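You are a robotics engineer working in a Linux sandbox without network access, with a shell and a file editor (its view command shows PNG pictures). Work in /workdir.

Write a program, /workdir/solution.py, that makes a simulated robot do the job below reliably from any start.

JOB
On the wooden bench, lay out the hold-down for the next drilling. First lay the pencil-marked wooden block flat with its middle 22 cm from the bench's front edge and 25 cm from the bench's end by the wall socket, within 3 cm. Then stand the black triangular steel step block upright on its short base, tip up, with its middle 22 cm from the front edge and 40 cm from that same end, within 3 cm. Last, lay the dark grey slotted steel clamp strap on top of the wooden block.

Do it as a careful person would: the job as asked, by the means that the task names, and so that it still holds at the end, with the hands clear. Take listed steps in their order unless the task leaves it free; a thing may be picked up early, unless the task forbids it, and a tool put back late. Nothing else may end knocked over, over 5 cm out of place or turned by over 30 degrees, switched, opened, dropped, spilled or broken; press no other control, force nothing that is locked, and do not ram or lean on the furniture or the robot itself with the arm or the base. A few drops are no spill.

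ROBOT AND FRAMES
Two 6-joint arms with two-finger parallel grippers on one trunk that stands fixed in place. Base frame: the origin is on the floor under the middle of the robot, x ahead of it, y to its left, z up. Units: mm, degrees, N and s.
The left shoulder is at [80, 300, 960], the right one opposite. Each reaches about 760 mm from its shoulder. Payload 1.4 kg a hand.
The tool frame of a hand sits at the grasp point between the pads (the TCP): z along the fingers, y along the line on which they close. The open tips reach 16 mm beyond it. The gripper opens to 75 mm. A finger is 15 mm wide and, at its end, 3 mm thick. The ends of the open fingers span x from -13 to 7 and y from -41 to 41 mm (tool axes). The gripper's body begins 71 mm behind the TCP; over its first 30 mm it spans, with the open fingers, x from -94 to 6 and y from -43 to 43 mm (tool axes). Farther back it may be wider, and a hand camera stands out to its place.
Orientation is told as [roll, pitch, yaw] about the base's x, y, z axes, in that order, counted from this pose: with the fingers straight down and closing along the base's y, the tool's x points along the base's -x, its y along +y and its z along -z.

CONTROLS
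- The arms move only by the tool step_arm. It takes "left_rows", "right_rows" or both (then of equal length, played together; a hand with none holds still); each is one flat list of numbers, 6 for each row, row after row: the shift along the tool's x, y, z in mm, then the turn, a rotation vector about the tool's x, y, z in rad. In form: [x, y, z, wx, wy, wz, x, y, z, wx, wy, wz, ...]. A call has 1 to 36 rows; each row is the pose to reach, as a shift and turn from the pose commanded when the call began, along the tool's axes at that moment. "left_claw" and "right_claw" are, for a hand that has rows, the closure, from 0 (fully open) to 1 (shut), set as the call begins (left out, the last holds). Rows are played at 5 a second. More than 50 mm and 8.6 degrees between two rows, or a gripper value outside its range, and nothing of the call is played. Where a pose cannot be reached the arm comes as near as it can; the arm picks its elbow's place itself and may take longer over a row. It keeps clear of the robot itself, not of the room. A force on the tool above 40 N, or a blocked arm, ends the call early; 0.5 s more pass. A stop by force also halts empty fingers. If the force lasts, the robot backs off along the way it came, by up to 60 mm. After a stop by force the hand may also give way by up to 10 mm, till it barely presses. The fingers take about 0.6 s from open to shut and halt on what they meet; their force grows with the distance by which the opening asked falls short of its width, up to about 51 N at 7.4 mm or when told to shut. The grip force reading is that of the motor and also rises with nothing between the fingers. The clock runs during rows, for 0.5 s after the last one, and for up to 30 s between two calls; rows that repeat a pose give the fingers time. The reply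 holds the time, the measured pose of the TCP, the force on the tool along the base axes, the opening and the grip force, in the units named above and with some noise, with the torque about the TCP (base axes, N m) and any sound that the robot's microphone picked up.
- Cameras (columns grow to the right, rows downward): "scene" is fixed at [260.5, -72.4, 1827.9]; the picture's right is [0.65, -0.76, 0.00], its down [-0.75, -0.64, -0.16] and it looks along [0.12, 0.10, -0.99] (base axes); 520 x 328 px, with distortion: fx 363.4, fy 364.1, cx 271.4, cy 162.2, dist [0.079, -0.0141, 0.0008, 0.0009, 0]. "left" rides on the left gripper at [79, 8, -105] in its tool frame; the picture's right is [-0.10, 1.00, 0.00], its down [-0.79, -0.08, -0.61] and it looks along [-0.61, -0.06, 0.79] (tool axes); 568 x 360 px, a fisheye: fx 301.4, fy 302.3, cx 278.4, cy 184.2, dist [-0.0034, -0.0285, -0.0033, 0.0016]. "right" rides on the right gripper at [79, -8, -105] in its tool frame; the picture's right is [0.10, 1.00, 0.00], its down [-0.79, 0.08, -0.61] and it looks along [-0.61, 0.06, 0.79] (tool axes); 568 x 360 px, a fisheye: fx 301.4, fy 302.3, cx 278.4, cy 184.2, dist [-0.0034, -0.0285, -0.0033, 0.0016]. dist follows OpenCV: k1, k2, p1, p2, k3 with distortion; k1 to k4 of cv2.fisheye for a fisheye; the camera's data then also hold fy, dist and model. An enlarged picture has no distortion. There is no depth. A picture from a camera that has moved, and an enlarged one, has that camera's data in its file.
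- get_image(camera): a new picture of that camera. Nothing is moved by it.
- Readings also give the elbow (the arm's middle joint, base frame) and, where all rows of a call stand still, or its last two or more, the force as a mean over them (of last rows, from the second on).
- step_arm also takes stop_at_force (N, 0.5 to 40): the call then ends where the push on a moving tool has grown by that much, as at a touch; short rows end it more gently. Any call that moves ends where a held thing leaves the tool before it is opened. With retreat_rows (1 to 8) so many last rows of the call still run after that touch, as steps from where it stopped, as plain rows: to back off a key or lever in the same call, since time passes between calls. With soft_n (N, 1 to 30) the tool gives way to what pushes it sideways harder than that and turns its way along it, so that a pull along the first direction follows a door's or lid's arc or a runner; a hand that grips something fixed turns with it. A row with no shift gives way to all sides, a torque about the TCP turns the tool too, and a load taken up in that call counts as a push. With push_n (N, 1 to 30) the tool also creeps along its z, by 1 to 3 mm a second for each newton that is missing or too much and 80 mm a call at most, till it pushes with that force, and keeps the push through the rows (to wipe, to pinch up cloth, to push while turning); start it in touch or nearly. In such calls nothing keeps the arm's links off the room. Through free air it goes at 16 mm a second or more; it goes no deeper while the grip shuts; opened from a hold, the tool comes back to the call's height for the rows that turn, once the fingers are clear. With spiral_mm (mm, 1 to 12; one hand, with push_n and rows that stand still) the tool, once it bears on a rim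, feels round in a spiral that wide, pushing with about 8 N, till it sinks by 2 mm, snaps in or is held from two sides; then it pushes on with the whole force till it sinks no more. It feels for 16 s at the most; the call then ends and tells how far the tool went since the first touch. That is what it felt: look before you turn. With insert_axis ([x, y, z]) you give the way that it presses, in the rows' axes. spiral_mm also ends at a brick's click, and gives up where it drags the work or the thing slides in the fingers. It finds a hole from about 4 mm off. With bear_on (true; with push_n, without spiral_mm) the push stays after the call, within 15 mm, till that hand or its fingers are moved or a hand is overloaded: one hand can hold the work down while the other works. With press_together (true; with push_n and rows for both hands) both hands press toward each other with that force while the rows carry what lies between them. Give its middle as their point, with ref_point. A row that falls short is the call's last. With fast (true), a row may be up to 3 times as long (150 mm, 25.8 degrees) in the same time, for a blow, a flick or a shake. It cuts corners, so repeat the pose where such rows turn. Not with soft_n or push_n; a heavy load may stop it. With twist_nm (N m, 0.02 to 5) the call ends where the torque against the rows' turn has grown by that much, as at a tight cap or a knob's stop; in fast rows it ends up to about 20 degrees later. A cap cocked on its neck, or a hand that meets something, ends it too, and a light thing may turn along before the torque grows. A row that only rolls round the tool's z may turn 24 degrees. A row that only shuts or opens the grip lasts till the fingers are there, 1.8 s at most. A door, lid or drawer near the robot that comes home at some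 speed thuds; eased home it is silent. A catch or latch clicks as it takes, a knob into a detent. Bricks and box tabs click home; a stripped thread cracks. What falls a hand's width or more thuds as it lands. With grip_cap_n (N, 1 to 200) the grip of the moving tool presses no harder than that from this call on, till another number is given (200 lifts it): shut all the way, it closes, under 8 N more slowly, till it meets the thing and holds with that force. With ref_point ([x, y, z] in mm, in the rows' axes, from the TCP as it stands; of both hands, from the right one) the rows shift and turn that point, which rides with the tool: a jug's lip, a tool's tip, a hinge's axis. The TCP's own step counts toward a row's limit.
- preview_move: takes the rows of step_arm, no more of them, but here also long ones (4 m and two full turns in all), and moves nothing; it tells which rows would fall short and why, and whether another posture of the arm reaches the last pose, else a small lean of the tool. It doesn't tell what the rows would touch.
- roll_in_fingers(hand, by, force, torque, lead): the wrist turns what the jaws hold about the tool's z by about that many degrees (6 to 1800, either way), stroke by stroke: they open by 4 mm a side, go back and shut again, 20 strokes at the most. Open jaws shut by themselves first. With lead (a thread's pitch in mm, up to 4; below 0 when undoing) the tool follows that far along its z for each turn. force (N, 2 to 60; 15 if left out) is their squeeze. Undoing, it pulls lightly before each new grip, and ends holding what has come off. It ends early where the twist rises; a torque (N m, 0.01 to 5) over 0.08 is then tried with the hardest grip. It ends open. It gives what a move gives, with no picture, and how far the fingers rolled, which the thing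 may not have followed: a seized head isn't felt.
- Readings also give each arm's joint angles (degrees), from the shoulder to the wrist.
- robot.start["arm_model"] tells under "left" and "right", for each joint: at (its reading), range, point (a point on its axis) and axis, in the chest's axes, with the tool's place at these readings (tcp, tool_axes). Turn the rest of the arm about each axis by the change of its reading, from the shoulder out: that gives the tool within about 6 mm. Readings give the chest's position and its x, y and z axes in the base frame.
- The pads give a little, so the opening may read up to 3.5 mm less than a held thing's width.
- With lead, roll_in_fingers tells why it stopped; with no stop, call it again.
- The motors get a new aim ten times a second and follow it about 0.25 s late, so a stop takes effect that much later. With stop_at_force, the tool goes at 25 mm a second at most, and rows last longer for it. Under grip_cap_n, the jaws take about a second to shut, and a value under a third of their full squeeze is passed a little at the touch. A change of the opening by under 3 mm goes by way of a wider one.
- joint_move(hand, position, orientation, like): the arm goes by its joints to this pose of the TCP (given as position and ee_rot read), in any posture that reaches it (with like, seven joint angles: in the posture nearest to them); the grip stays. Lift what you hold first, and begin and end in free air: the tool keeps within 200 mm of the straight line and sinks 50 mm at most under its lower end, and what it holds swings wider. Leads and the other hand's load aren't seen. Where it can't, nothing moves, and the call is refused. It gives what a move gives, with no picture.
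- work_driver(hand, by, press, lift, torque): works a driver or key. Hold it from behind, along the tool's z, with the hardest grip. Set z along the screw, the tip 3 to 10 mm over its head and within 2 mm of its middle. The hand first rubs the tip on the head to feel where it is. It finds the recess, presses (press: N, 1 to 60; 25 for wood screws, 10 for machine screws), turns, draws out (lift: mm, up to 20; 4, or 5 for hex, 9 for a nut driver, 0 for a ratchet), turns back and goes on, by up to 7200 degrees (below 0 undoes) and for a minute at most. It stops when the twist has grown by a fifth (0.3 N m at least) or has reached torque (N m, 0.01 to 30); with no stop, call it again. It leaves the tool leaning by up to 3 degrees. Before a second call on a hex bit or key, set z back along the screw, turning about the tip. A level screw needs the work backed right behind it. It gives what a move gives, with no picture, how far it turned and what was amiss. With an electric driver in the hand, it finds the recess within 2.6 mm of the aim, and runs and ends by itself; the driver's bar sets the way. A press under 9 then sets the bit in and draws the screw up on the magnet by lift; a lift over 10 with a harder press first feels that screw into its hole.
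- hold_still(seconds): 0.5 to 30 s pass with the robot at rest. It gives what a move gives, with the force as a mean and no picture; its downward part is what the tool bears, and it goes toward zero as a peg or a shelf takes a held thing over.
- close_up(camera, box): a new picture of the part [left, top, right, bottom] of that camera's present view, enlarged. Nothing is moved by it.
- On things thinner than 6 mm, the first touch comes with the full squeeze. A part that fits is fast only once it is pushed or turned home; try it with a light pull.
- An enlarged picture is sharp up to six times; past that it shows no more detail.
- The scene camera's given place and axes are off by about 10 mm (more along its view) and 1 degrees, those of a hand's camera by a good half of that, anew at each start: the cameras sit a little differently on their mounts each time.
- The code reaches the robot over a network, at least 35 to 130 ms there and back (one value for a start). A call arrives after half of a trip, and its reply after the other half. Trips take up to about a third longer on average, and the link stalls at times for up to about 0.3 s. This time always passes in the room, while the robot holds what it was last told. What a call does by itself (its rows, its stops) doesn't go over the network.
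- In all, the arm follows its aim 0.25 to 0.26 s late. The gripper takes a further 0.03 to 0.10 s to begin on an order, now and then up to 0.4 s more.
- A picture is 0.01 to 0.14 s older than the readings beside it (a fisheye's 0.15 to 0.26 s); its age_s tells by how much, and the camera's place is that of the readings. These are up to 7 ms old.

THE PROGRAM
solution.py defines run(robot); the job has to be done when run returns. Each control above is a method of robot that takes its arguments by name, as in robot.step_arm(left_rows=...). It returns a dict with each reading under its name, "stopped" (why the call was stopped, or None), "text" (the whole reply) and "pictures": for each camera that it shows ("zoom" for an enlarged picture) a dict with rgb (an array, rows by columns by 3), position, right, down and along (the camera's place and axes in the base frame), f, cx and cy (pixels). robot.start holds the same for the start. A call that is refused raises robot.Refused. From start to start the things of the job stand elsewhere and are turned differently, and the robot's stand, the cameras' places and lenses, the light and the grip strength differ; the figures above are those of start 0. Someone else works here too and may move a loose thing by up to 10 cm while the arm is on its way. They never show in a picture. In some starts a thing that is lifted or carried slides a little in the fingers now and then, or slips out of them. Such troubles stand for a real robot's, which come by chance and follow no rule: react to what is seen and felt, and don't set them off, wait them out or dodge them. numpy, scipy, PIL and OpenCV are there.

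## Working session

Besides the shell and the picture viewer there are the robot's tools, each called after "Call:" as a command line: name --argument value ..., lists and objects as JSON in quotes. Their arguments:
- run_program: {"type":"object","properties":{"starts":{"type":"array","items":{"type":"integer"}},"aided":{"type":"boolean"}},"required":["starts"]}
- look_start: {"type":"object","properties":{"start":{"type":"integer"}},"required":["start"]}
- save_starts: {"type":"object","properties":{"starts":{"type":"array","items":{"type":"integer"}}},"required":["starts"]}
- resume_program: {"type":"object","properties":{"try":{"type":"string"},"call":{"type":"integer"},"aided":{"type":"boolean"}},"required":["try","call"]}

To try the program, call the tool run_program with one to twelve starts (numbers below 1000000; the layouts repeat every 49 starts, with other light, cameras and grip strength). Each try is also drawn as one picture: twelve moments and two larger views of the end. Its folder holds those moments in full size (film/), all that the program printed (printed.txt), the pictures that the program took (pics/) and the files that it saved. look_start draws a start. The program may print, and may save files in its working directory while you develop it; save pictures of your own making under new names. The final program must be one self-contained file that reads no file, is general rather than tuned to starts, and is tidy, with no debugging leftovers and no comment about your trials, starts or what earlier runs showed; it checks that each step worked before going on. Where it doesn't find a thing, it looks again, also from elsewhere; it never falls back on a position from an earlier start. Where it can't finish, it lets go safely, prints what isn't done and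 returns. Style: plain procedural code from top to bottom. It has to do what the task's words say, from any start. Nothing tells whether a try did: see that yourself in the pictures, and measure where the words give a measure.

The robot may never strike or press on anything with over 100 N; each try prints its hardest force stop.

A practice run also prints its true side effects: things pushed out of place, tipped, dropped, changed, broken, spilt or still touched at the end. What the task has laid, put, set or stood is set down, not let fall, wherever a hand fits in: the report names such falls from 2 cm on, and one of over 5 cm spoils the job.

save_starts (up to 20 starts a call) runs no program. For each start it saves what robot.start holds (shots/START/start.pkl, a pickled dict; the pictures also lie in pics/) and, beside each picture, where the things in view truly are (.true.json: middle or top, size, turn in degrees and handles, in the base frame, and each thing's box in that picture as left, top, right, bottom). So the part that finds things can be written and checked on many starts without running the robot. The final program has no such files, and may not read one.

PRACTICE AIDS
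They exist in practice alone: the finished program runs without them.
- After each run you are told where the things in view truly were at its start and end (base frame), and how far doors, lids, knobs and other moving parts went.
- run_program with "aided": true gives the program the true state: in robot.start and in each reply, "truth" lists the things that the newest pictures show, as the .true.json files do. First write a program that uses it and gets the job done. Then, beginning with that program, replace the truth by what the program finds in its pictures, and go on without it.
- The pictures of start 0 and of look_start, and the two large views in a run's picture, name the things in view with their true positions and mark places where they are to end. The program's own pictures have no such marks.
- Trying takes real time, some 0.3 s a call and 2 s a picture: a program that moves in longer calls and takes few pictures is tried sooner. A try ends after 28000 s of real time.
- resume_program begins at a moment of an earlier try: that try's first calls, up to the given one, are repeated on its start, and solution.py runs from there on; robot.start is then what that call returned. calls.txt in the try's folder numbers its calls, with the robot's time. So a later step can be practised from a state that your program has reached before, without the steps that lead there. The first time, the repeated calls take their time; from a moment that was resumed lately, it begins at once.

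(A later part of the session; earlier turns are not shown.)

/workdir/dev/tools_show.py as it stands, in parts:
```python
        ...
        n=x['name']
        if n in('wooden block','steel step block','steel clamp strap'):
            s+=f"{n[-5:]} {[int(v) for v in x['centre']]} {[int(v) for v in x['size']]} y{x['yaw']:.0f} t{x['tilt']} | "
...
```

View /tmp/a.png

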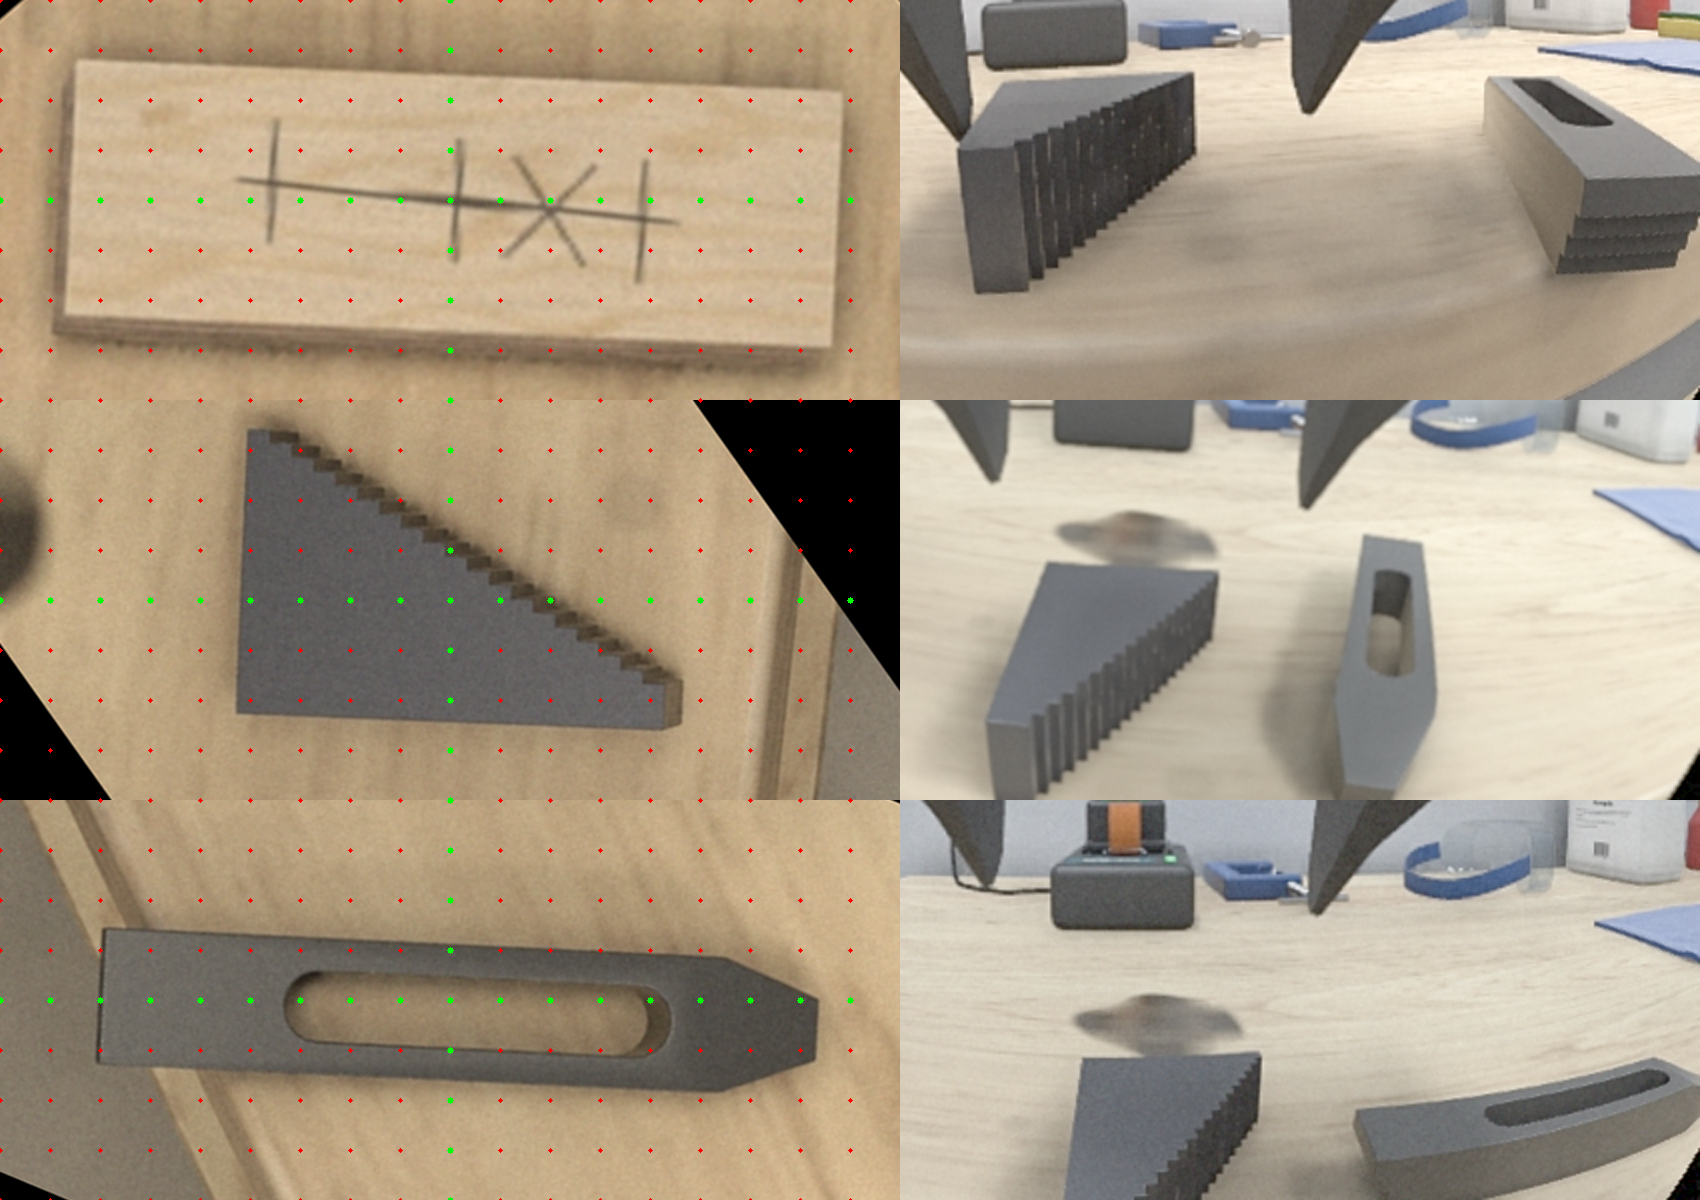

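```bash
mkdir -p /workdir/dev/parts; cd /workdir/dev; cat > parts/10_base.py <<'E'
"""Lay out the hold-down on the bench: wooden block, step block, clamp strap.

All places are kept in the frame of a top view of the bench that is made with the scene
camera. Things are found by fitting their edges to pictures. A hand's true pose is found by
matching the wood grain in its camera's picture to the top view. Units: mm, degrees, N.
Poses are 4 x 4 matrices.
"""
from types import SimpleNamespace

import cv2
import numpy as np
from scipy.ndimage import map_coordinates
from scipy.optimize import least_squares, minimize
from scipy.spatial.transform import Rotation

TOP = 900.0                                      # height of the bench top
WOOD, STEP, STRAP = "wooden block", "step block", "clamp strap"
GOALS = {WOOD: (220, 250), STEP: (220, 400)}     # from the front edge, from the socket's end
SIDE = {"left": 1.0, "right": -1.0}


class Trouble(Exception):
    """A step did not work and has to be tried again."""


# ---------------------------------------------------------------- poses

def turn(axis, degrees):
    """The turn about axis 'x', 'y' or 'z'; a stack of them for an array of angles."""
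    angle = np.radians(degrees)
    i, j = {"x": (1, 2), "y": (2, 0), "z": (0, 1)}[axis]
    pose = np.zeros(np.shape(angle) + (4, 4)) + np.eye(4)
    pose[..., i, i] = pose[..., j, j] = np.cos(angle)
    pose[..., j, i], pose[..., i, j] = np.sin(angle), -np.sin(angle)
    return pose


def shift(x, y, z):
    xyz = np.stack(np.broadcast_arrays(x, y, z), -1)
    pose = np.zeros(xyz.shape[:-1] + (4, 4)) + np.eye(4)
    pose[..., :3, 3] = xyz
    return pose


def apply(pose, points):
    return points @ np.swapaxes(pose[..., :3, :3], -1, -2) + pose[..., None, :3, 3]


def nudged(pose, change):
    """The pose shifted by change[:3] and turned on the spot by change[3:], in fixed axes."""
    new = pose.copy()
    new[:3, 3] += change[:3]
    new[:3, :3] = Rotation.from_rotvec(change[3:], degrees=True).as_matrix() @ pose[:3, :3]
    return new


def difference(pose, origin):
    """The change that nudges origin into pose."""
    spin = Rotation.from_matrix(pose[:3, :3] @ origin[:3, :3].T).as_rotvec(degrees=True)
    return np.r_[pose[:3, 3] - origin[:3, 3], spin]


def unit(vectors):
    return vectors / (np.linalg.norm(vectors, axis=-1, keepdims=True) + 1e-9)


def heading(vector):
    return np.degrees(np.arctan2(vector[..., 1], vector[..., 0]))


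def wrapped(degrees):
    return (degrees + 180) % 360 - 180


inverse = np.linalg.inv
length = np.linalg.norm


E
cat > parts/20_cam.py <<'E'
# ---------------------------------------------------------------- cameras

MAP_CORNER, MAP_SHAPE = np.array([140.0, -540.0]), (760, 1020)      # the top view, 1 mm a pixel


def as_view(picture):
    """A picture of the robot, with its camera's place and axes as a pose."""
    u, _, v = np.linalg.svd(np.stack([picture[k] for k in ("right", "down", "along")], 1))
    pose = shift(*picture["position"])
    pose[:3, :3] = u @ v
    return dict(picture, pose=pose, rgb=np.asarray(picture["rgb"], np.float32))


def project(view, points):
    """Pixels (column, row) of points."""
    x, y, z = np.moveaxis((points - view["pose"][:3, 3]) @ view["pose"][:3, :3], -1, 0)
    k = view.get("dist")
    if view.get("model") == "fisheye":
        radius = np.hypot(x, y) + 1e-9
        angle = np.minimum(np.arctan2(radius, z), 1.35)
        scale = angle * np.polyval([k[3], k[2], k[1], k[0], 1], angle ** 2) / radius
        x, y = x * scale, y * scale
    else:
        x, y = x / np.maximum(z, 1), y / np.maximum(z, 1)
        if k is not None:
            r2 = np.minimum(x * x + y * y, 3)
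            scale = np.polyval([k[4], k[1], k[0], 1], r2)
            x, y = (x * scale + 2 * k[2] * x * y + k[3] * (r2 + 2 * x * x),
                    y * scale + 2 * k[3] * x * y + k[2] * (r2 + 2 * y * y))
    return np.stack([view["f"] * x + view["cx"], view.get("fy", view["f"]) * y + view["cy"]], -1)


def border_distance(view, pixels):
    """How far pixels lie inside the picture (below 0: outside)."""
    size = np.array(view["rgb"].shape[1::-1]) - 1
    return np.minimum(pixels, size - pixels).min(-1)


def plane_grid(corner, shape, spacing=1.0, height=TOP):
    x, y = np.meshgrid(*(corner[i] + spacing * np.arange(shape[i]) for i in (0, 1)), indexing="ij")
    return np.stack([x, y, np.full_like(x, height)], -1)


def onto_plane(eye, points, height=TOP):
    """Where the lines from the eye through the points meet a level plane (x, y)."""
    rays = points - eye
    return eye[:2] + rays[..., :2] * (height - eye[2]) / np.minimum(rays[..., 2:], -1e-3)


def resample(image, pixels):
    pixels = pixels.astype(np.float32)
    return cv2.remap(image, pixels[..., 0], pixels[..., 1], cv2.INTER_LINEAR,
                     borderMode=cv2.BORDER_REPLICATE)


def blur(image, sigma):
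    return cv2.GaussianBlur(np.asarray(image, np.float32), (0, 0), sigma)


def top_view(views):
    """Pictures from one place, joined into one that looks straight down from there."""
    grid = plane_grid(MAP_CORNER, MAP_SHAPE)
    total, weights = np.zeros(MAP_SHAPE + (3,), np.float32), np.zeros(MAP_SHAPE, np.float32)
    for view in views:
        pixels = project(view, grid)
        weight = np.clip(border_distance(view, pixels) - 2, 0, 30).astype(np.float32)
        total += resample(view["rgb"], pixels) * weight[..., None]
        weights += weight
    eye = views[0]["pose"][:3, 3]
    return {"rgb": total / np.maximum(weights, 1e-6)[..., None], "seen": weights > 0,
            "pose": shift(*eye) @ turn("z", 90) @ turn("x", 180), "f": eye[2] - TOP,
            "cx": eye[1] - MAP_CORNER[1], "cy": eye[0] - MAP_CORNER[0]}


def brightness(rgb):
    return np.log(rgb @ np.float32([0.5, 0.3, 0.2]) + 10)


def warmth(rgb):
    return np.log((rgb[..., 0] + 4) / (rgb[..., 2] + 4))


def looks_wooden(rgb, seen):
    smooth = blur(rgb, 1.5)
    light = brightness(smooth)
    return seen & (warmth(smooth) > 0.05) & (light > np.percentile(light[seen], 80) - 1.1)


E
cat > parts/30_things.py <<'E'
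# ---------------------------------------------------------------- finding the things

# Each thing is a prism: its outline (anticlockwise, about its middle), its thickness, its
# centre of mass, the lines on its faces, and the ways in which it can rest on the bench.
FLAT, FLIPPED, ON_EDGE, ON_OTHER_EDGE = (turn("x", angle) for angle in (0, 180, 90, -90))
UPRIGHT, ON_SLOPE = turn("y", -90), turn("x", -90) @ turn("z", 30)
SHAPES = {
    WOOD: SimpleNamespace(
        outline=[(-75, -25), (75, -25), (75, 25), (-75, 25)], thickness=18, mass=(0, 0, 0),
        pencil=[(-42, 2.4, 44, -1.6), (-36, -11, -36, 13), (0, -12, 0, 12), (36, -13, 36, 11),
                (10, 8.5, 25, -11), (9.5, -10.5, 27, 7.5)], slot=[],
        rests=[FLAT, FLIPPED, ON_EDGE, ON_OTHER_EDGE]),
    STEP: SimpleNamespace(
        outline=[(-42, -28), (42, -28), (42, -19.5), (-42, 29)], thickness=25, mass=(-10, -8.5, 0),
        pencil=[], slot=[], rests=[FLAT, FLIPPED, UPRIGHT, ON_EDGE, ON_SLOPE]),
    STRAP: SimpleNamespace(
        outline=[(-71, -13.5), (53, -13.5), (72, -6), (72, 6), (53, 13.5), (-71, 13.5)],
        thickness=20, mass=(-5, 0, 0), pencil=[],
        slot=[(-35, 3), (-29, 7), (36, 7), (42, 3), (42, -3), (36, -7), (-29, -7), (-35, -3)],
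        rests=[FLAT, FLIPPED, ON_EDGE, ON_OTHER_EDGE]),
}


def corners(name):
    shape = SHAPES[name]
    return np.array([(x, y, side * shape.thickness / 2)
                     for side in (1, -1) for x, y in shape.outline], float)


def resting(name, rest, x, y, yaw, floor=TOP):
    """The pose of a thing that rests in the given way with its middle over x, y."""
    return shift(x, y, floor - apply(rest, corners(name))[:, 2].min()) @ turn("z", yaw) @ rest


def visible_edges(name, pose, eye):
    """The edges that show from the eye, in the thing's own frame.

    Each is (start, end, a direction to its darker side or None for a dark line, weight).
    """
    shape, points = SHAPES[name], corners(name)
    count, eye = len(shape.outline), apply(inverse(pose), eye[None])[0]
    up = np.array([0.0, 0.0, 1.0])
    outward = unit(np.cross(np.roll(points[:count], -1, 0) - points[:count], up))
    side_shows = ((eye - points[:count]) * outward).sum(1) > 0
    edges = []
    for face, ring in ((1, points[:count]), (-1, points[count:])):
        face_shows = face * eye[2] > shape.thickness / 2
        for i in range(count):
            start, end = ring[i], ring[(i + 1) % count]
            if face_shows and name == WOOD:
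                edges.append((start, end, outward[i], 1.0))
            elif face_shows != side_shows[i]:
                edges.append((start, end, -start if face_shows else -face * up, 1.0))
        if face_shows:
            z = ring[0, 2]
            for a, b in zip(shape.slot, shape.slot[1:] + shape.slot[:1]):
                start, end = np.r_[a, z], np.r_[b, z]
                wall = unit(np.cross(up, end - start))
                if wall @ (eye - start) > 0:
                    edges.append((start, end, wall, 1.0))
            for x0, y0, x1, y1 in shape.pencil if face == 1 else []:
                edges.append((np.r_[x0, y0, z], np.r_[x1, y1, z], None, 0.7))
    for i in range(count):
        if side_shows[i] != side_shows[i - 1]:
            edges.append((points[i], points[count + i], -points[i], 1.0))
    return edges


def probes(name, pose, eye, reach, spacing):
    """Pairs of points astride the thing's edges, a dark and a bright one, in its own frame."""
    own_eye = apply(inverse(pose), eye[None])[0]
    dark, bright, weights = [], [], []
    for start, end, darker, weight in visible_edges(name, pose, eye):
        ray = unit(start - own_eye)
        span = length(np.cross(end - start, ray))
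        count = int(span / spacing) + 1
        points = start + (end - start) * ((np.arange(count) + 0.5) / count)[:, None]
        across = unit(np.cross(end - start, ray)) * reach
        if darker is None:
            pairs = [(points, points + 1.5 * across), (points, points - 1.5 * across)]
        else:
            across *= np.sign(across @ darker)
            pairs = [(points + across, points - across)]
        for darker_points, brighter_points in pairs:
            dark.append(darker_points)
            bright.append(brighter_points)
            weights.append(np.full(count, weight * span / count))
    return np.vstack(dark), np.vstack(bright), np.concatenate(weights)


def full_contrast(name):
    """The step in brightness that counts as a clear edge of the thing."""
    return 0.10 if name == WOOD else 0.25


def edge_match(view, light, name, pose, pairs):
    """How well the picture shows the thing's edges at the pose (up to 1), and what share of
    them lies in the picture."""
    dark, bright, weights = pairs
    pixels = project(view, apply(pose, np.vstack([dark, bright])))
    values = map_coordinates(light, pixels.T[::-1], order=1, mode="nearest").reshape(2, -1)
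    usable = border_distance(view, pixels) > 0
    if "seen" in view:
        usable &= map_coordinates(view["seen"], pixels.T[::-1], order=0)
    usable = weights * usable.reshape(2, -1).all(0)
    contrast = np.tanh((values[1] - values[0]) / full_contrast(name))
    return usable @ contrast / max(usable.sum(), 0.5 * weights.sum()), usable.sum() / weights.sum()


def fit_pose(view, name, pose_of, start, steps):
    """Fit the numbers that pose_of turns into a pose; gives the match and that pose."""
    eye, values = view["pose"][:3, 3], np.array(start, float)
    pixel = length(pose_of(values)[:3, 3] - eye) / view["f"]
    for reach in (3.0, 1.3):
        reach = max(reach, 1.2 * pixel)
        light = blur(brightness(view["rgb"]), max(0.4 * reach / pixel, 0.6))
        pairs = probes(name, pose_of(values), eye, reach, 3)
        simplex = values + np.vstack([np.zeros(len(steps)), np.diag(steps)]) * reach / 3
        best = minimize(lambda v: -edge_match(view, light, name, pose_of(v), pairs)[0], values,
                        method="Nelder-Mead",
                        options={"initial_simplex": simplex, "xatol": 0.05, "fatol": 1e-3})
        values = best.x
    return -best.fun, pose_of(values)


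def fit_resting(view, name, pose):
    """Fit place and turn of a thing that rests at about the pose."""
    return fit_pose(view, name, lambda v: nudged(pose, np.r_[v[:2], 0, 0, 0, v[2]]),
                    np.zeros(3), (3, 3, 3))


def scan(view, name, rest, middle, half, floor, spacing):
    """Match the thing at every turn and place within half (x, y) of the middle.

    Gives the best poses, each at a place of its own.
    """
    eye, level = view["pose"][:3, 3], resting(name, rest, 0, 0, 0, floor)[2, 3]
    inner, margin = (np.asarray(half) / spacing).astype(int), int(130 / spacing)
    grid = plane_grid(middle - (inner + margin) * spacing, 2 * (inner + margin) + 1, spacing, level)
    pixel = length(np.r_[middle, level] - eye) / view["f"]
    light = resample(blur(brightness(view["rgb"]), max(0.5 * spacing / pixel, 0.6)),
                     project(view, grid)) / full_contrast(name)
    rows, columns = 2 * inner + 1
    best, best_yaw = np.full((rows, columns), -1.0), np.zeros((rows, columns))
    for yaw in range(0, 360, 4):
        pose = resting(name, rest, *middle, yaw, floor)
        dark, bright, weights = probes(name, pose, eye, 1.4 * spacing, 10)
        cells = [np.clip(np.rint((onto_plane(eye, apply(pose, points), level) - middle) / spacing)
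                         + margin, 0, 2 * margin).astype(int) for points in (dark, bright)]
        total = np.zeros((rows, columns), np.float32)
        for (i, j), (k, m), weight in zip(*cells, np.float32(weights / weights.sum())):
            total += weight * np.clip(light[k:k + rows, m:m + columns]
                                      - light[i:i + rows, j:j + columns], -1, 1)
        best_yaw[total > best] = yaw
        best = np.maximum(best, total)
    peaks = np.argwhere(best == cv2.dilate(best, np.ones((int(30 / spacing),) * 2)))
    peaks = sorted(peaks, key=lambda peak: -best[tuple(peak)])[:5]
    return [resting(name, rest, *(middle + (peak - inner) * spacing), best_yaw[tuple(peak)], floor)
            for peak in peaks]


E
cat > build.py <<'E'
import glob,sys
src=''.join(open(f).read() for f in sorted(glob.glob('/workdir/dev/parts/*.py')))
open('/workdir/dev/sol.py','w').write(src.rstrip()+'\n')
E
cat > dv.py <<'E'
import pickle,glob,time,json,os
exec(open('/workdir/dev/build.py').read())
from sol import *
np.set_printoptions(suppress=True,linewidth=200,precision=2)
def load(run): return dict(pickle.load(open(f'/workdir/runs/{run}/log.pkl','rb')))
RUNS=['007_start%d'%i for i in (5,8,11,12,23,25,35,45)]
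TN={WOOD:'wooden block',STEP:'steel step block',STRAP:'steel clamp strap'}
def tiles(L): return [as_view(x['pictures']['zoom']) for k,x in L.items() if k.startswith('tile')]
def draw(view,things,s=1):
    im=cv2.resize(np.clip(view['rgb'],0,255).astype(np.uint8)[...,::-1].copy(),None,fx=s,fy=s,interpolation=cv2.INTER_CUBIC)
    for name,pose in things:
        for a,b,_,_ in visible_edges(name,pose,view['pose'][:3,3]):
            uv=project(view,apply(pose,np.linspace(a,b,8)))
            cv2.polylines(im,[((uv*s+(s-1)/2)*16).astype(np.int32)],False,(0,0,255),1,cv2.LINE_AA,4)
    return im
E
cat > t_find.py <<'E'
from dv import *
ims=[]
for run in RUNS:
    L=load(run);tv=top_view(tiles(L));T={t['name']:t for t in L['start']['truth']}
    out=[]
    for name in SHAPES:
        t=time.time()
        c=scan(tv,name,FLAT,np.array([520.,-20]),(260,440),TOP,2.5)
        f=sorted([fit_resting(tv,name,p) for p in c],key=lambda x:-x[0])
        print(run[9:],name[:5],'%.1fs'%(time.time()-t),np.array([x[0] for x in f]),f[0][1][:2,3]-T[TN[name]]['centre'][:2],round(float(wrapped(heading(f[0][1][:3,0])-T[TN[name]]['yaw'])),1))
        out.append((name,f[0][1]))
    ims.append(draw(tv,out)[130:600,100:960])
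cv2.imwrite('/tmp/a.png',np.vstack([np.hstack(ims[i:i+2]) for i in (0,6)]))
E
python3 t_find.py
```

```text
5 woode 1.1s [0.49 0.43 0.28 0.26 0.26] [13.45 -4.65] 179.0
5 step  0.4s [0.72 0.56 0.45 0.33 0.28] [12.75 -7.26] -1.0
5 clamp 0.6s [0.53 0.34 0.34 0.33 0.33] [ 7.27 -8.2 ] 88.3
8 woode 0.9s [0.7  0.16 0.16 0.14 0.06] [-12.15  16.12] 180.0
8 step  0.4s [0.85 0.43 0.41 0.3  0.27] [-12.42  15.94] -0.1
8 clamp 0.6s [0.61 0.33 0.28 0.28 0.27] [-12.64  21.59] 90.0
11 woode 1.1s [0.61 0.38 0.38 0.27 0.25] [17.79 -0.57] -2.2
11 step  0.5s [0.82 0.53 0.52 0.48 0.44] [12.73 -3.23] -1.9
11 clamp 0.8s [0.52 0.49 0.49 0.33 0.33] [ 8.87 -1.05] 89.2
12 woode 1.0s [0.89 0.22 0.21 0.2  0.17] [-10.41  -7.42] -0.1
12 step  0.3s [0.58 0.47 0.45 0.38 0.34] [-9.18 -8.21] -0.0
12 clamp 0.5s [0.47 0.47 0.39 0.29 0.27] [211.13 675.15] 156.6
23 woode 1.2s [0.75 0.37 0.32 0.29 0.21] [ 14.59 -18.7 ] -0.4
23 step  0.5s [0.88 0.54 0.45 0.42 0.4 ] [ 18.16 -16.65] -0.7
23 clamp 0.8s [0.73 0.59 0.39 0.38 0.38] [315.73 244.97] 60.1
25 woode 1.3s [0.77 0.48 0.41 0.36 0.17] [-17.07  -8.72] -1.1
25 step  0.5s [0.81 0.51 0.42 0.42 0.34] [-18.58  -4.66] -1.1
25 clamp 0.8s [0.71 0.52 0.42 0.22 0.2 ] [-22.68   1.19] 89.1
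35 woode 1.2s [0.82 0.54 0.54 0.23 0.12] [24.43 13.35] 0.5
35 step  0.4s [0.58 0.56 0.56 0.54 0.5 ] [27.25  7.72] 0.6
35 clamp 0.5s [0.52 0.46 0.43 0.43 0.36] [33.67  2.88] -90.5
45 woode 1.1s [0.87 0.5  0.34 0.32 0.28] [  6.71 -14.78] -0.7
45 step  0.5s [0.85 0.85 0.54 0.51 0.44] [  5.73 -14.  ] -0.6
45 clamp 0.7s [0.77 0.36 0.33 0.32 0.28] [  3.26 -16.16] 89.6
```

View /tmp/a.png

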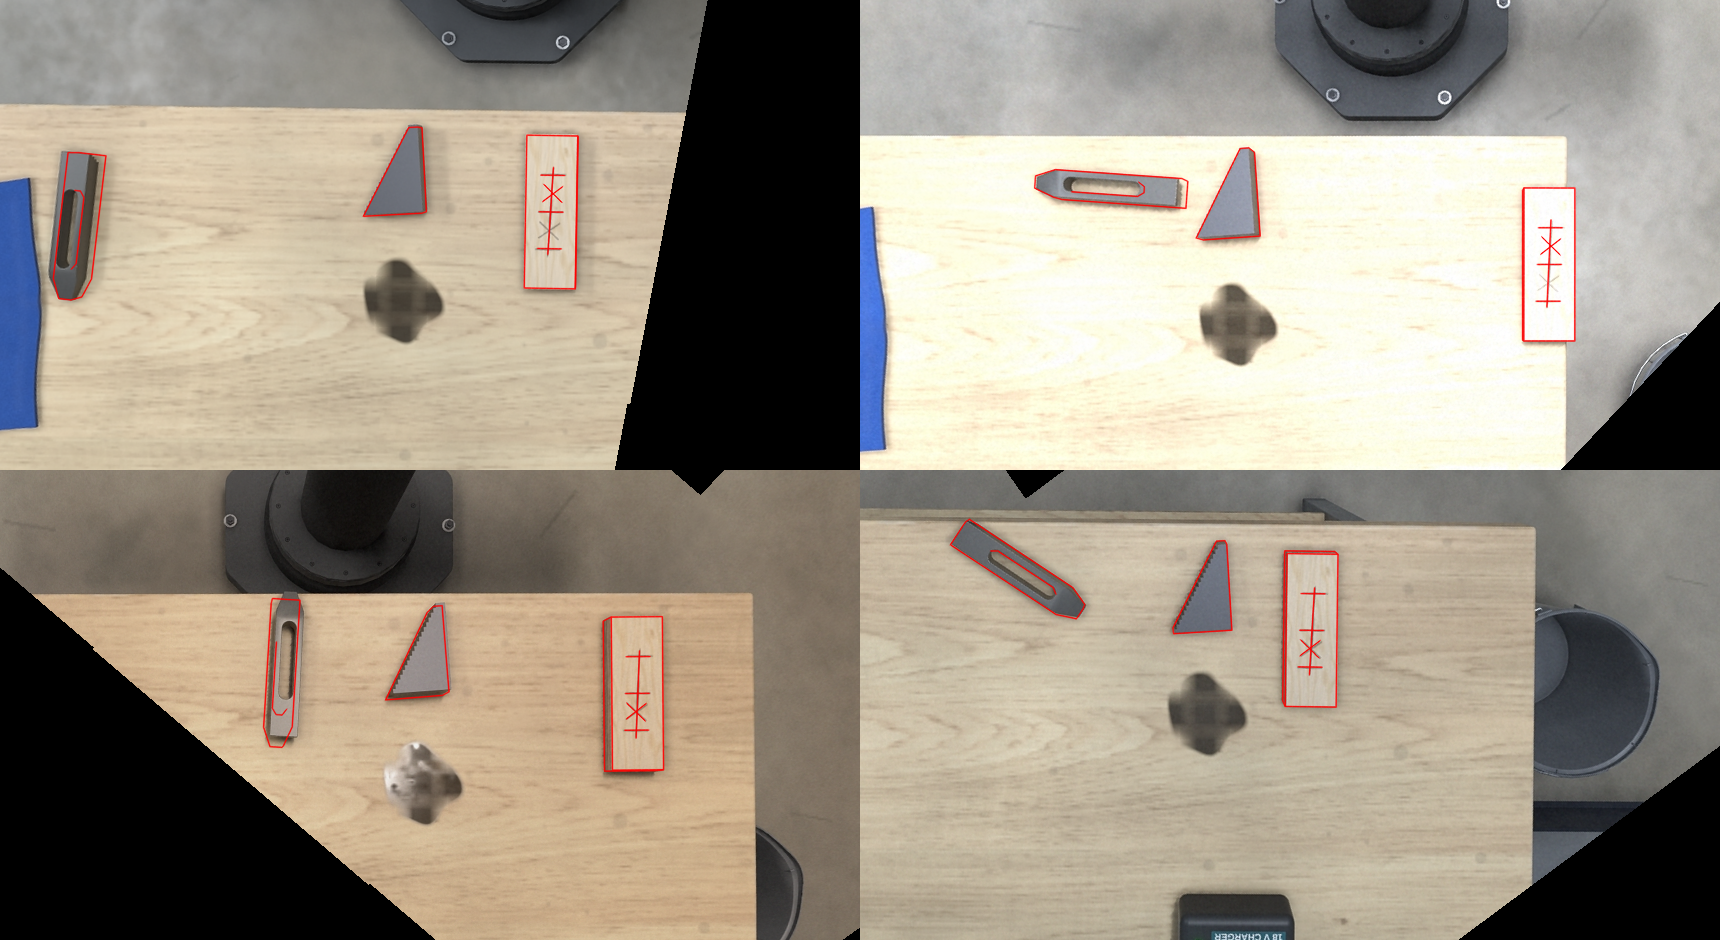

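```bash
cd /workdir/dev; cat > t_v.py <<'E'
from dv import *
ims=[]
for run,(dx,dy) in zip(RUNS,[(7,-10),(-12,18),(9,-1),(-9,-9),(20,-15),(-22,1),(30,3),(3,-16)]):
    L=load(run);T={t['name']:t for t in L['start']['truth']}[TN[STRAP]]
    P=shift(T['centre'][0]+dx,T['centre'][1]+dy,920)@turn('z',T['yaw']+90)
    v=max(tiles(L),key=lambda v:border_distance(v,project(v,P[:3,3])))
    U,V=np.meshgrid(np.arange(-90,90,.25),np.arange(30,-30,-.25))
    im=resample(v['rgb'],project(v,apply(P,np.stack([U,V,0*U],-1))))[...,::-1].clip(0,255).astype(np.uint8).copy()
    cv2.putText(im,run[9:]+' eye '+str(apply(inverse(P),v['pose'][None,:3,3])[0].round()),(5,20),0,.6,(0,0,255),1)
    ims.append(im)
cv2.imwrite('/tmp/a.png',np.vstack([np.hstack(ims[i:i+2]) for i in (0,2,4,6)]))
E
python3 t_v.py
```

```text
(no output)
```

View /tmp/a.png

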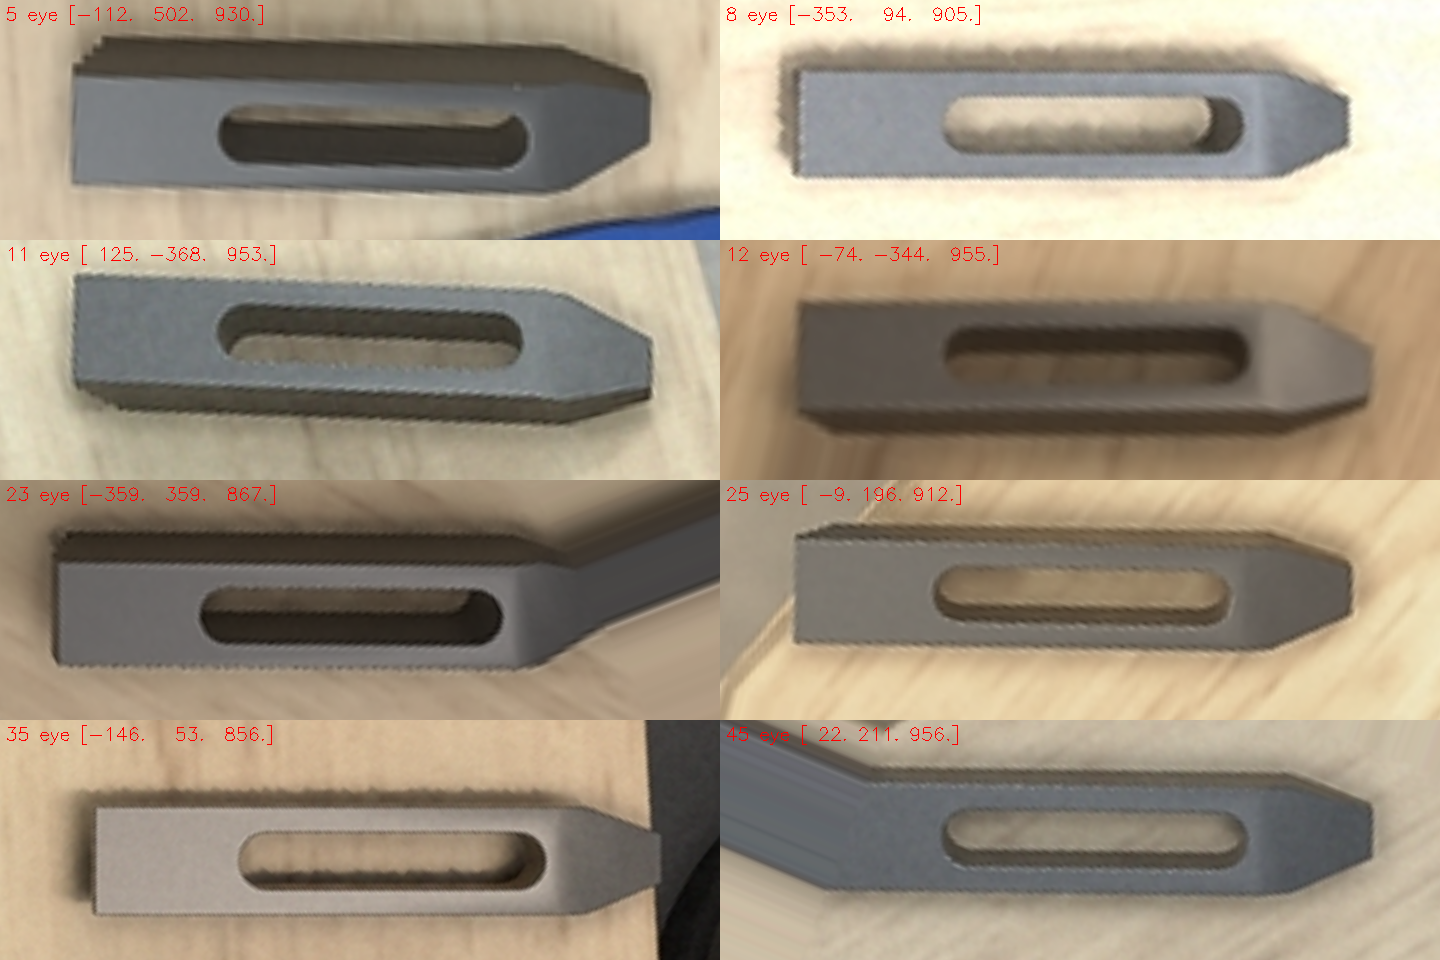

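```bash
cd /workdir/dev; python3 - <<'E'
s=open('parts/30_things.py').read()
a=s.index('# Each thing is a prism');b=s.index('def probes')
s=s[:a]+'''def solid(points, mass, rests, pencil=(), slot=()):
    """A convex thing: corners about its middle, centre of mass, the ways in which it can rest
    (the usual one first), and the lines on its face."""
    hull = ConvexHull(np.array(points, float))
    edges = [(hull.points[np.intersect1d(hull.simplices[i], hull.simplices[j])],
              hull.equations[[i, j], :3])
             for i, beside in enumerate(hull.neighbors) for j in beside
             if i < j and hull.equations[i, :3] @ hull.equations[j, :3] < 0.9999]
    return SimpleNamespace(corners=hull.points, faces=hull.equations, edges=edges, rests=rests,
                           mass=np.array(mass, float), pencil=pencil, slot=slot)


FLAT, FLIPPED, ON_EDGE, ON_OTHER_EDGE = (turn("x", angle) for angle in (0, 180, 90, -90))
UPRIGHT, ON_SLOPE = turn("y", -90), turn("x", -90) @ turn("z", 30)
SHAPES = {
    WOOD: solid([(x, y, z) for x in (-75, 75) for y in (-25, 25) for z in (-9, 9)],
                (0, 0, 0), [FLAT, FLIPPED, ON_EDGE, ON_OTHER_EDGE],
                pencil=[(-42, 2.4, 44, -1.6), (-36, -11, -36, 13), (0, -12, 0, 12),
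                        (36, -13, 36, 11), (10, 8.5, 25, -11), (9.5, -10.5, 27, 7.5)]),
    STEP: solid([(x, y, z) for x, y in ((-42, -28), (42, -28), (42, -19.5), (-42, 29))
                 for z in (-12.5, 12.5)],
                (-10, -8.5, 0), [FLAT, FLIPPED, UPRIGHT, ON_EDGE, ON_SLOPE]),
    STRAP: solid([(x, side * y, z) for side in (-1, 1) for x, y, z in (
                     (-72, 13.5, 10), (-72, 13.5, 5), (-60, 13.5, -10), (52, 13.5, -10),
                     (72, 6, -10), (72, 6, 0), (52, 13.5, 8), (46, 13.5, 10))],
                 (-5, 0, 0), [FLAT, FLIPPED, ON_EDGE, ON_OTHER_EDGE],
                 slot=[(-35, 3), (-29, 7), (36, 7), (42, 3), (42, -3), (36, -7), (-29, -7),
                       (-35, -3)]),
}


def resting(name, rest, x, y, yaw, floor=TOP):
    """The pose of a thing that rests in the given way with its middle over x, y."""
    height = floor - apply(rest, SHAPES[name].corners)[:, 2].min()
    return shift(x, y, height) @ turn("z", yaw) @ rest


def visible_edges(name, pose, eye):
    """The edges that show from the eye, in the thing's own frame.

    Each is (start, end, a direction to its darker side or None for a dark line, weight).
    """
    shape, eye = SHAPES[name], apply(inverse(pose), eye[None])[0]
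    edges = []
    for (start, end), normals in shape.edges:
        shows = normals @ (eye - start) > 0
        if name == WOOD:
            if (shows & (normals @ pose[2, :3] > 0.7)).any():
                edges.append((start, end, normals[np.argmin(normals @ pose[2, :3])], 1.0))
        elif shows[0] != shows[1]:
            edges.append((start, end, shape.mass - start, 1.0))
    z = shape.corners[:, 2].max() * np.sign(eye[2])
    if abs(eye[1]) < 0.55 * abs(eye[2]) and abs(eye[0]) < 2 * abs(eye[2]):
        for a, b in zip(shape.slot, shape.slot[1:] + shape.slot[:1]):
            start, end = np.r_[a, z], np.r_[b, z]
            into_metal = np.cross((0, 0, 1), end - start)
            if into_metal @ (eye - start) > 0:
                edges.append((start, end, into_metal, 0.7))
    if eye[2] > z > 0:
        edges += [(np.r_[x0, y0, z], np.r_[x1, y1, z], None, 0.7) for x0, y0, x1, y1 in shape.pencil]
    return edges


'''+s[b:]
a=s.index('def full_contrast');b=s.index('def edge_match')
s=s[:a]+'''def contrast_image(view, name, sigma):
    """The picture in grey, scaled so that a clear edge of the thing is a step of 1.

    Steel is darker and less warm than the bench; the block's top is brighter than its rim.
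    """
    rgb = blur(view["rgb"], max(sigma, 0.6))
    return brightness(rgb) / 0.1 if name == WOOD else (brightness(rgb) + 2 * warmth(rgb)) / 0.5


'''+s[b:]
s=s.replace('def edge_match(view, light, name, pose, pairs)','def edge_match(view, light, pose, pairs)').replace('np.tanh((values[1] - values[0]) / full_contrast(name))','np.tanh(values[1] - values[0])')
s=s.replace('light = blur(brightness(view["rgb"]), max(0.4 * reach / pixel, 0.6))','light = contrast_image(view, name, 0.4 * reach / pixel)').replace('edge_match(view, light, name, pose_of','edge_match(view, light, pose_of')
s=s.replace('''    light = resample(blur(brightness(view["rgb"]), max(0.5 * spacing / pixel, 0.6)),
                     project(view, grid)) / full_contrast(name)
''','''    light = resample(contrast_image(view, name, 0.5 * spacing / pixel), project(view, grid))
''')
s=s.replace('def scan(view, name, rest, middle, half, floor, spacing):','def scan(view, bench, name, rest, middle, half, floor, spacing):')
s=s.replace('''    peaks = np.argwhere(best == cv2.dilate(best, np.ones((int(30 / spacing),) * 2)))
''','''    peaks = np.argwhere((best == cv2.dilate(best, np.ones((int(30 / spacing),) * 2)))
                        & in_work_area(bench, grid[margin:-margin, margin:-margin]))
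''')
open('parts/30_things.py','w').write(s)
s=open('parts/10_base.py').read()
s=s.replace('from scipy.spatial.transform','from scipy.spatial import ConvexHull\nfrom scipy.spatial.transform')
open('parts/10_base.py','w').write(s)
E
cat > parts/25_bench.py <<'E'
# ---------------------------------------------------------------- the bench

# The bench is a pose whose origin is its front corner by the wall socket, the left one as seen
# from the front; x runs into the bench, and y along the front edge, away from the bench.
WORK_DEPTH, WORK_LENGTH = 360, 740               # the part of the bench that the arms work on


def on_bench(bench, points):
    """The distances of points from the front edge and from the socket's end."""
    offset = np.asarray(points)[..., :2] - bench[:2, 3]
    return offset @ bench[:2, 0], -offset @ bench[:2, 1]


def bench_point(bench, depth, along):
    return (bench @ (depth, -along, 0, 1))[:2]


def in_work_area(bench, points):
    depth, along = on_bench(bench, points)
    return (depth > -10) & (depth < WORK_DEPTH) & (along > -10) & (along < WORK_LENGTH)


def bare_wood(top):
    """The largest stretch of the top view that has the bench's colour."""
    smooth = blur(top["rgb"], 2)
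    warm, light = warmth(smooth), brightness(smooth)
    score = light + 2 * warm
    clear = top["seen"] & (score > np.percentile(score[top["seen"]], 75))
    mask = (top["seen"] & (warm > 0.4 * np.median(warm[clear]))
            & (score > np.median(score[clear]) - 0.55))
    mask = cv2.morphologyEx(mask.astype(np.uint8), cv2.MORPH_OPEN, np.ones((15, 15)))
    _, labels, stats, _ = cv2.connectedComponentsWithStats(mask)
    if len(stats) < 2:
        raise Trouble("the bench is not in the picture")
    return labels == 1 + stats[1:, cv2.CC_STAT_AREA].argmax()


def grain_heading(top, wood):
    """The heading across the grain, which runs along the bench."""
    light = blur(np.log(top["rgb"][..., 2] + 10), 1.5)
    inner = cv2.erode(wood.astype(np.uint8), np.ones((25, 25))) > 0
    slope = (np.gradient(light, axis=0) + 1j * np.gradient(light, axis=1))[inner]
    capped = slope / np.maximum(abs(slope), np.percentile(abs(slope), 90))
    return np.degrees(np.angle((capped ** 2).sum())) / 2


def find_rim(view, inside, outward, reach, sideways):
    """The rim of the bench top that is met on going from a point inside toward the heading
    outward. Gives a point on the rim and the heading across it, or None."""
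    light = brightness(blur(view["rgb"], 1))
    warm = warmth(blur(view["rgb"], 1))
    out, side = np.meshgrid(np.arange(float(reach)), np.arange(*sideways, 3.0), indexing="ij")
    best = None
    for angle in outward + np.arange(-4, 4.1, 0.25):
        frame = shift(*inside, TOP) @ turn("z", angle)
        pixels = project(view, apply(frame, np.stack([out, side, 0 * out], -1)))
        seen = border_distance(view, pixels) > 3
        if "seen" in view:
            seen &= resample(view["seen"].astype(np.float32), pixels) > 0.99
        strips = [resample(image, pixels) for image in (light, warm)]
        dimmer, cooler = (strip[:-4] - strip[4:] for strip in strips)
        seen = seen[:-4] & seen[4:]
        drop = np.clip(np.maximum(dimmer, 2 * cooler), -0.3, 0.3) * seen
        profile = drop.sum(1) / np.maximum(seen.sum(1), 30)
        share = ((drop > 0.08).sum(1)) / np.maximum(seen.sum(1), 30)
        found = np.flatnonzero((share > 0.7) & (profile > 0.12))
        if len(found):
            near = slice(found[0], found[0] + 5)
            sharp = np.maximum(dimmer, 2 * cooler)[near] * seen[near]
            row = found[0] + sharp.sum(1).argmax()
            if best is None or sharp.sum(1).max() > best[0]:
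                middle = side[row][seen[row]].mean()
                best = sharp.sum(1).max(), (frame @ (row + 2, middle, 0, 1))[:2], angle
    return best and best[1:]


def bench_pose(front, end):
    """The bench from its two rims."""
    normals = [turn("z", angle)[:2, 0] for _, angle in (front, end)]
    corner = np.linalg.solve(normals, [normals[0] @ front[0], normals[1] @ end[0]])
    return shift(*corner, TOP) @ turn("z", front[1] + 180)


E
cat > t_bench.py <<'E'
from dv import *
def test(tag,tv,T,objs=True):
    t=time.time()
    wood=bare_wood(tv);yaw=grain_heading(tv,wood)
    cells=np.argwhere(wood)+MAP_CORNER
    F=turn('z',yaw)[:2,:2];loc=cells@F
    d0=np.percentile(loc[:,0],1)
    near=loc[loc[:,0]<d0+350];e1=np.percentile(near[:,1],99.5)
    front=find_rim(tv,F@(d0+130,e1-20),yaw+180,200,(0,600))
    if front is None: print(tag,'no front');return
    F=turn('z',front[1]+180)[:2,:2];d0=front[0]@F[:,0];e1=np.percentile((cells@F)[(cells@F)[:,0]<d0+350,1],99.5)
    end=find_rim(tv,F@(d0,e1-150),front[1]-90,200,(-400,-10))
    top=T['side bench top'];B=shift(*top['top'])@turn('z',top['yaw']+90)@shift(-323,750,0)
    if end is None: print(tag,'no end',round(yaw,1));b=B.copy();b[:2,3]+=20*B[:2,1]-20*B[:2,0]
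    else: b=bench_pose(front,end)
    s=f'{tag} grain {yaw:.1f} front {front[1]-180:.1f} end {(end[1]-90 if end else 0):.1f} '
    out=[]
    for name in SHAPES:
        c=scan(tv,b,name,FLAT,np.array([520.,-20]),(260,440),TOP,2.5)
        f=sorted([fit_resting(tv,name,p) for p in c],key=lambda x:-x[0])
        s+=f"| {np.array([x[0] for x in f[:2]])} {(np.array(on_bench(b,f[0][1][:3,3]))-on_bench(B,T[TN[name]]['centre'])).round(1)} {wrapped(heading(f[0][1][:3,0])-T[TN[name]]['yaw']):.0f}"
        out.append((name,f[0][1]))
    print(s)
    im=draw(tv,out)
    cv2.polylines(im,[project(tv,apply(b,np.array([[400,0,0],[0,0,0],[0,-800,0.]]))).astype(np.int32)],False,(0,255,0),1)
    return im[130:600,100:960]
if __name__=='__main__':
  ims=[]
  for run in RUNS:
    L=load(run);ims.append(test(run[9:],top_view(tiles(L)),{t['name']:t for t in L['start']['truth']}))
  cv2.imwrite('/tmp/a.png',np.vstack([np.hstack(ims[i:i+2]) for i in (4,6)]))
E
python3 t_bench.py
```

```text
5 no end 1.3
5 grain 1.3 front -0.7 end 0.0 | [0.89 0.57] [33.5 25.3] -1| [0.76 0.76] [31.6 26.9] -1| [0.79 0.5 ] [27.7 34.1] 89
8 no end 2.3
8 grain 2.3 front 0.0 end 0.0 | [0.81 0.34] [7.9 3.6] -0| [0.75 0.57] [6.8 3.9] -0| [0.72 0.5 ] [6.7 2.4] 90
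11 grain 46.0 front 43.5 end 43.7 | [0.95 0.46] [ 1.2 -1.6] -2| [0.82 0.42] [ 1.3 -2.1] -2| [0.77 0.46] [ 1.7 -1. ] 88
12 no front
23 no end 1.6
23 grain 1.6 front -0.7 end 0.0 | [0.72 0.35] [34.6 38.6] -0| [0.72 0.51] [38.5 36.8] -0| [0.63 0.5 ] [34.8 33.6] 90
25 no end -0.3
25 grain -0.3 front -1.1 end 0.0 | [0.86 0.47] [ 2.9 28. ] -1| [0.68 0.56] [ 1.6 24.7] -1| [0.62 0.46] [-3.  18.4] 89
35 grain 1.7 front 0.2 end 0.7 | [0.93 0.58] [ 2.5 -1.4] 0| [0.59 0.55] [3.8 2.4] 0| [0.51 0.5 ] [-53.8 258.1] 143
45 grain 1.3 front -0.4 end -0.4 | [0.94 0.54] [ 2.7 -1.2] -1| [0.81 0.44] [ 2.3 -1.1] -0| [0.77 0.77] [1.3 0.3] 89
```

```bash
cd /workdir/dev; cat > t_v.py <<'E'
from dv import *
ims=[]
def show(tv):
    w=bare_wood(tv);im=np.clip(tv['rgb'],0,255).astype(np.uint8)[...,::-1].copy()
    cv2.drawContours(im,cv2.findContours(w.astype(np.uint8),cv2.RETR_LIST,cv2.CHAIN_APPROX_NONE)[0],-1,(0,0,255),3)
    s=blur(tv['rgb'],2);
    return cv2.resize(im,None,fx=.33,fy=.33,interpolation=cv2.INTER_AREA)
for run in RUNS: ims.append(show(top_view(tiles(load(run)))))
for i in (6,7,9,10,15,17,24,26,27,29,33,34):
    s=pickle.load(open(f'../shots/{i}/start.pkl','rb'));ims.append(show(top_view([as_view(s['pictures']['scene'])])))
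cv2.imwrite('/tmp/a.png',np.vstack([np.hstack(ims[i:i+5]) for i in range(0,20,5)]))
for i in list(range(51))+[60,74]:
    s=pickle.load(open(f'../shots/{i}/start.pkl','rb'));v=as_view(s['pictures']['scene'])
    top={t['name']:t for t in json.load(open(f'../shots/{i}/pics/000_scene.true.json'))['things']}['side bench top']
    B=shift(*top['top'])@turn('z',top['yaw']+90)@shift(-323,750,0)
    def col(pts):
        uv=project(v,apply(B,np.array(pts,float)));ok=border_distance(v,uv)>0
        c=resample(v['rgb'],uv[None])[0][ok]
        return np.median(c,0) if len(c) else np.ones(3)
    w=col([(x,y,0) for x in range(100,300,10) for y in range(-500,-100,10)]);f=col([(x,y,0) for x in range(-130,-70,10) for y in range(-500,0,10)])
    e=border_distance(v,project(v,apply(B,np.array([(x,35,0) for x in range(0,400,10)],float))))>0
    print(i,'%.2f %.2f/%.2f e%d'%(brightness(w)-brightness(f),warmth(w),warmth(f),e.sum()),end=' | ')
E
python3 t_v.py
```

```text
0 0.35 0.36/0.20 e33 | 1 0.33 0.25/0.08 e40 | 2 0.75 0.32/0.03 e27 | 3 0.28 0.33/0.17 e40 | 4 0.65 0.33/0.16 e40 | 5 0.73 0.21/0.03 e0 | 6 0.35 0.18/0.02 e40 | 7 0.29 0.36/0.22 e40 | 8 0.62 0.01/0.00 e30 | 9 0.22 0.40/0.25 e25 | 10 0.36 0.35/0.20 e10 | 11 0.32 0.19/0.02 e40 | 12 0.78 0.41/0.16 e40 | 13 0.35 0.38/0.22 e10 | 14 0.59 0.26/0.16 e40 | 15 0.31 0.34/0.18 e40 | 16 0.87 0.32/0.03 e40 | 17 0.28 0.35/0.19 e40 | 18 0.35 0.30/0.14 e40 | 19 0.31 0.31/0.15 e40 | 20 0.29 0.30/0.14 e40 | 21 0.43 0.28/0.12 e40 | 22 0.35 0.25/0.09 e40 | 23 0.37 0.28/0.11 e0 | 24 0.35 0.50/0.35 e40 | 25 0.29 0.34/0.17 e40 | 26 0.28 0.42/0.27 e40 | 27 0.67 0.20/0.04 e40 | 28 0.30 0.43/0.28 e40 | 29 0.24 0.28/0.13 e40 | 30 0.30 0.22/0.05 e40 | 31 0.33 0.29/0.13 e40 | 32 0.33 0.35/0.20 e40 | 33 0.69 0.21/0.09 e40 | 34 0.56 0.26/0.10 e35 | 35 0.40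 0.34/0.21 e40 | 36 0.69 0.19/-0.12 e0 | 37 0.35 0.24/0.08 e40 | 38 0.32 0.32/0.19 e40 | 39 0.35 0.33/0.19 e40 | 40 0.42 0.16/0.05 e40 | 41 0.98 0.28/0.01 e40 | 42 0.67 0.20/-0.01 e40 | 43 0.30 0.23/0.08 e40 | 44 0.33 0.35/0.19 e40 | 45 0.49 0.19/0.02 e33 | 46 0.38 0.28/0.13 e40 | 47 0.31 0.38/0.23 e40 | 48 0.33 0.44/0.28 e40 | 49 0.32 0.40/0.25 e40 | 50 0.43 0.27/0.10 e40 | 60 0.24 0.12/-0.05 e35 | 74 0.42 0.28/0.12 e35 | 
```

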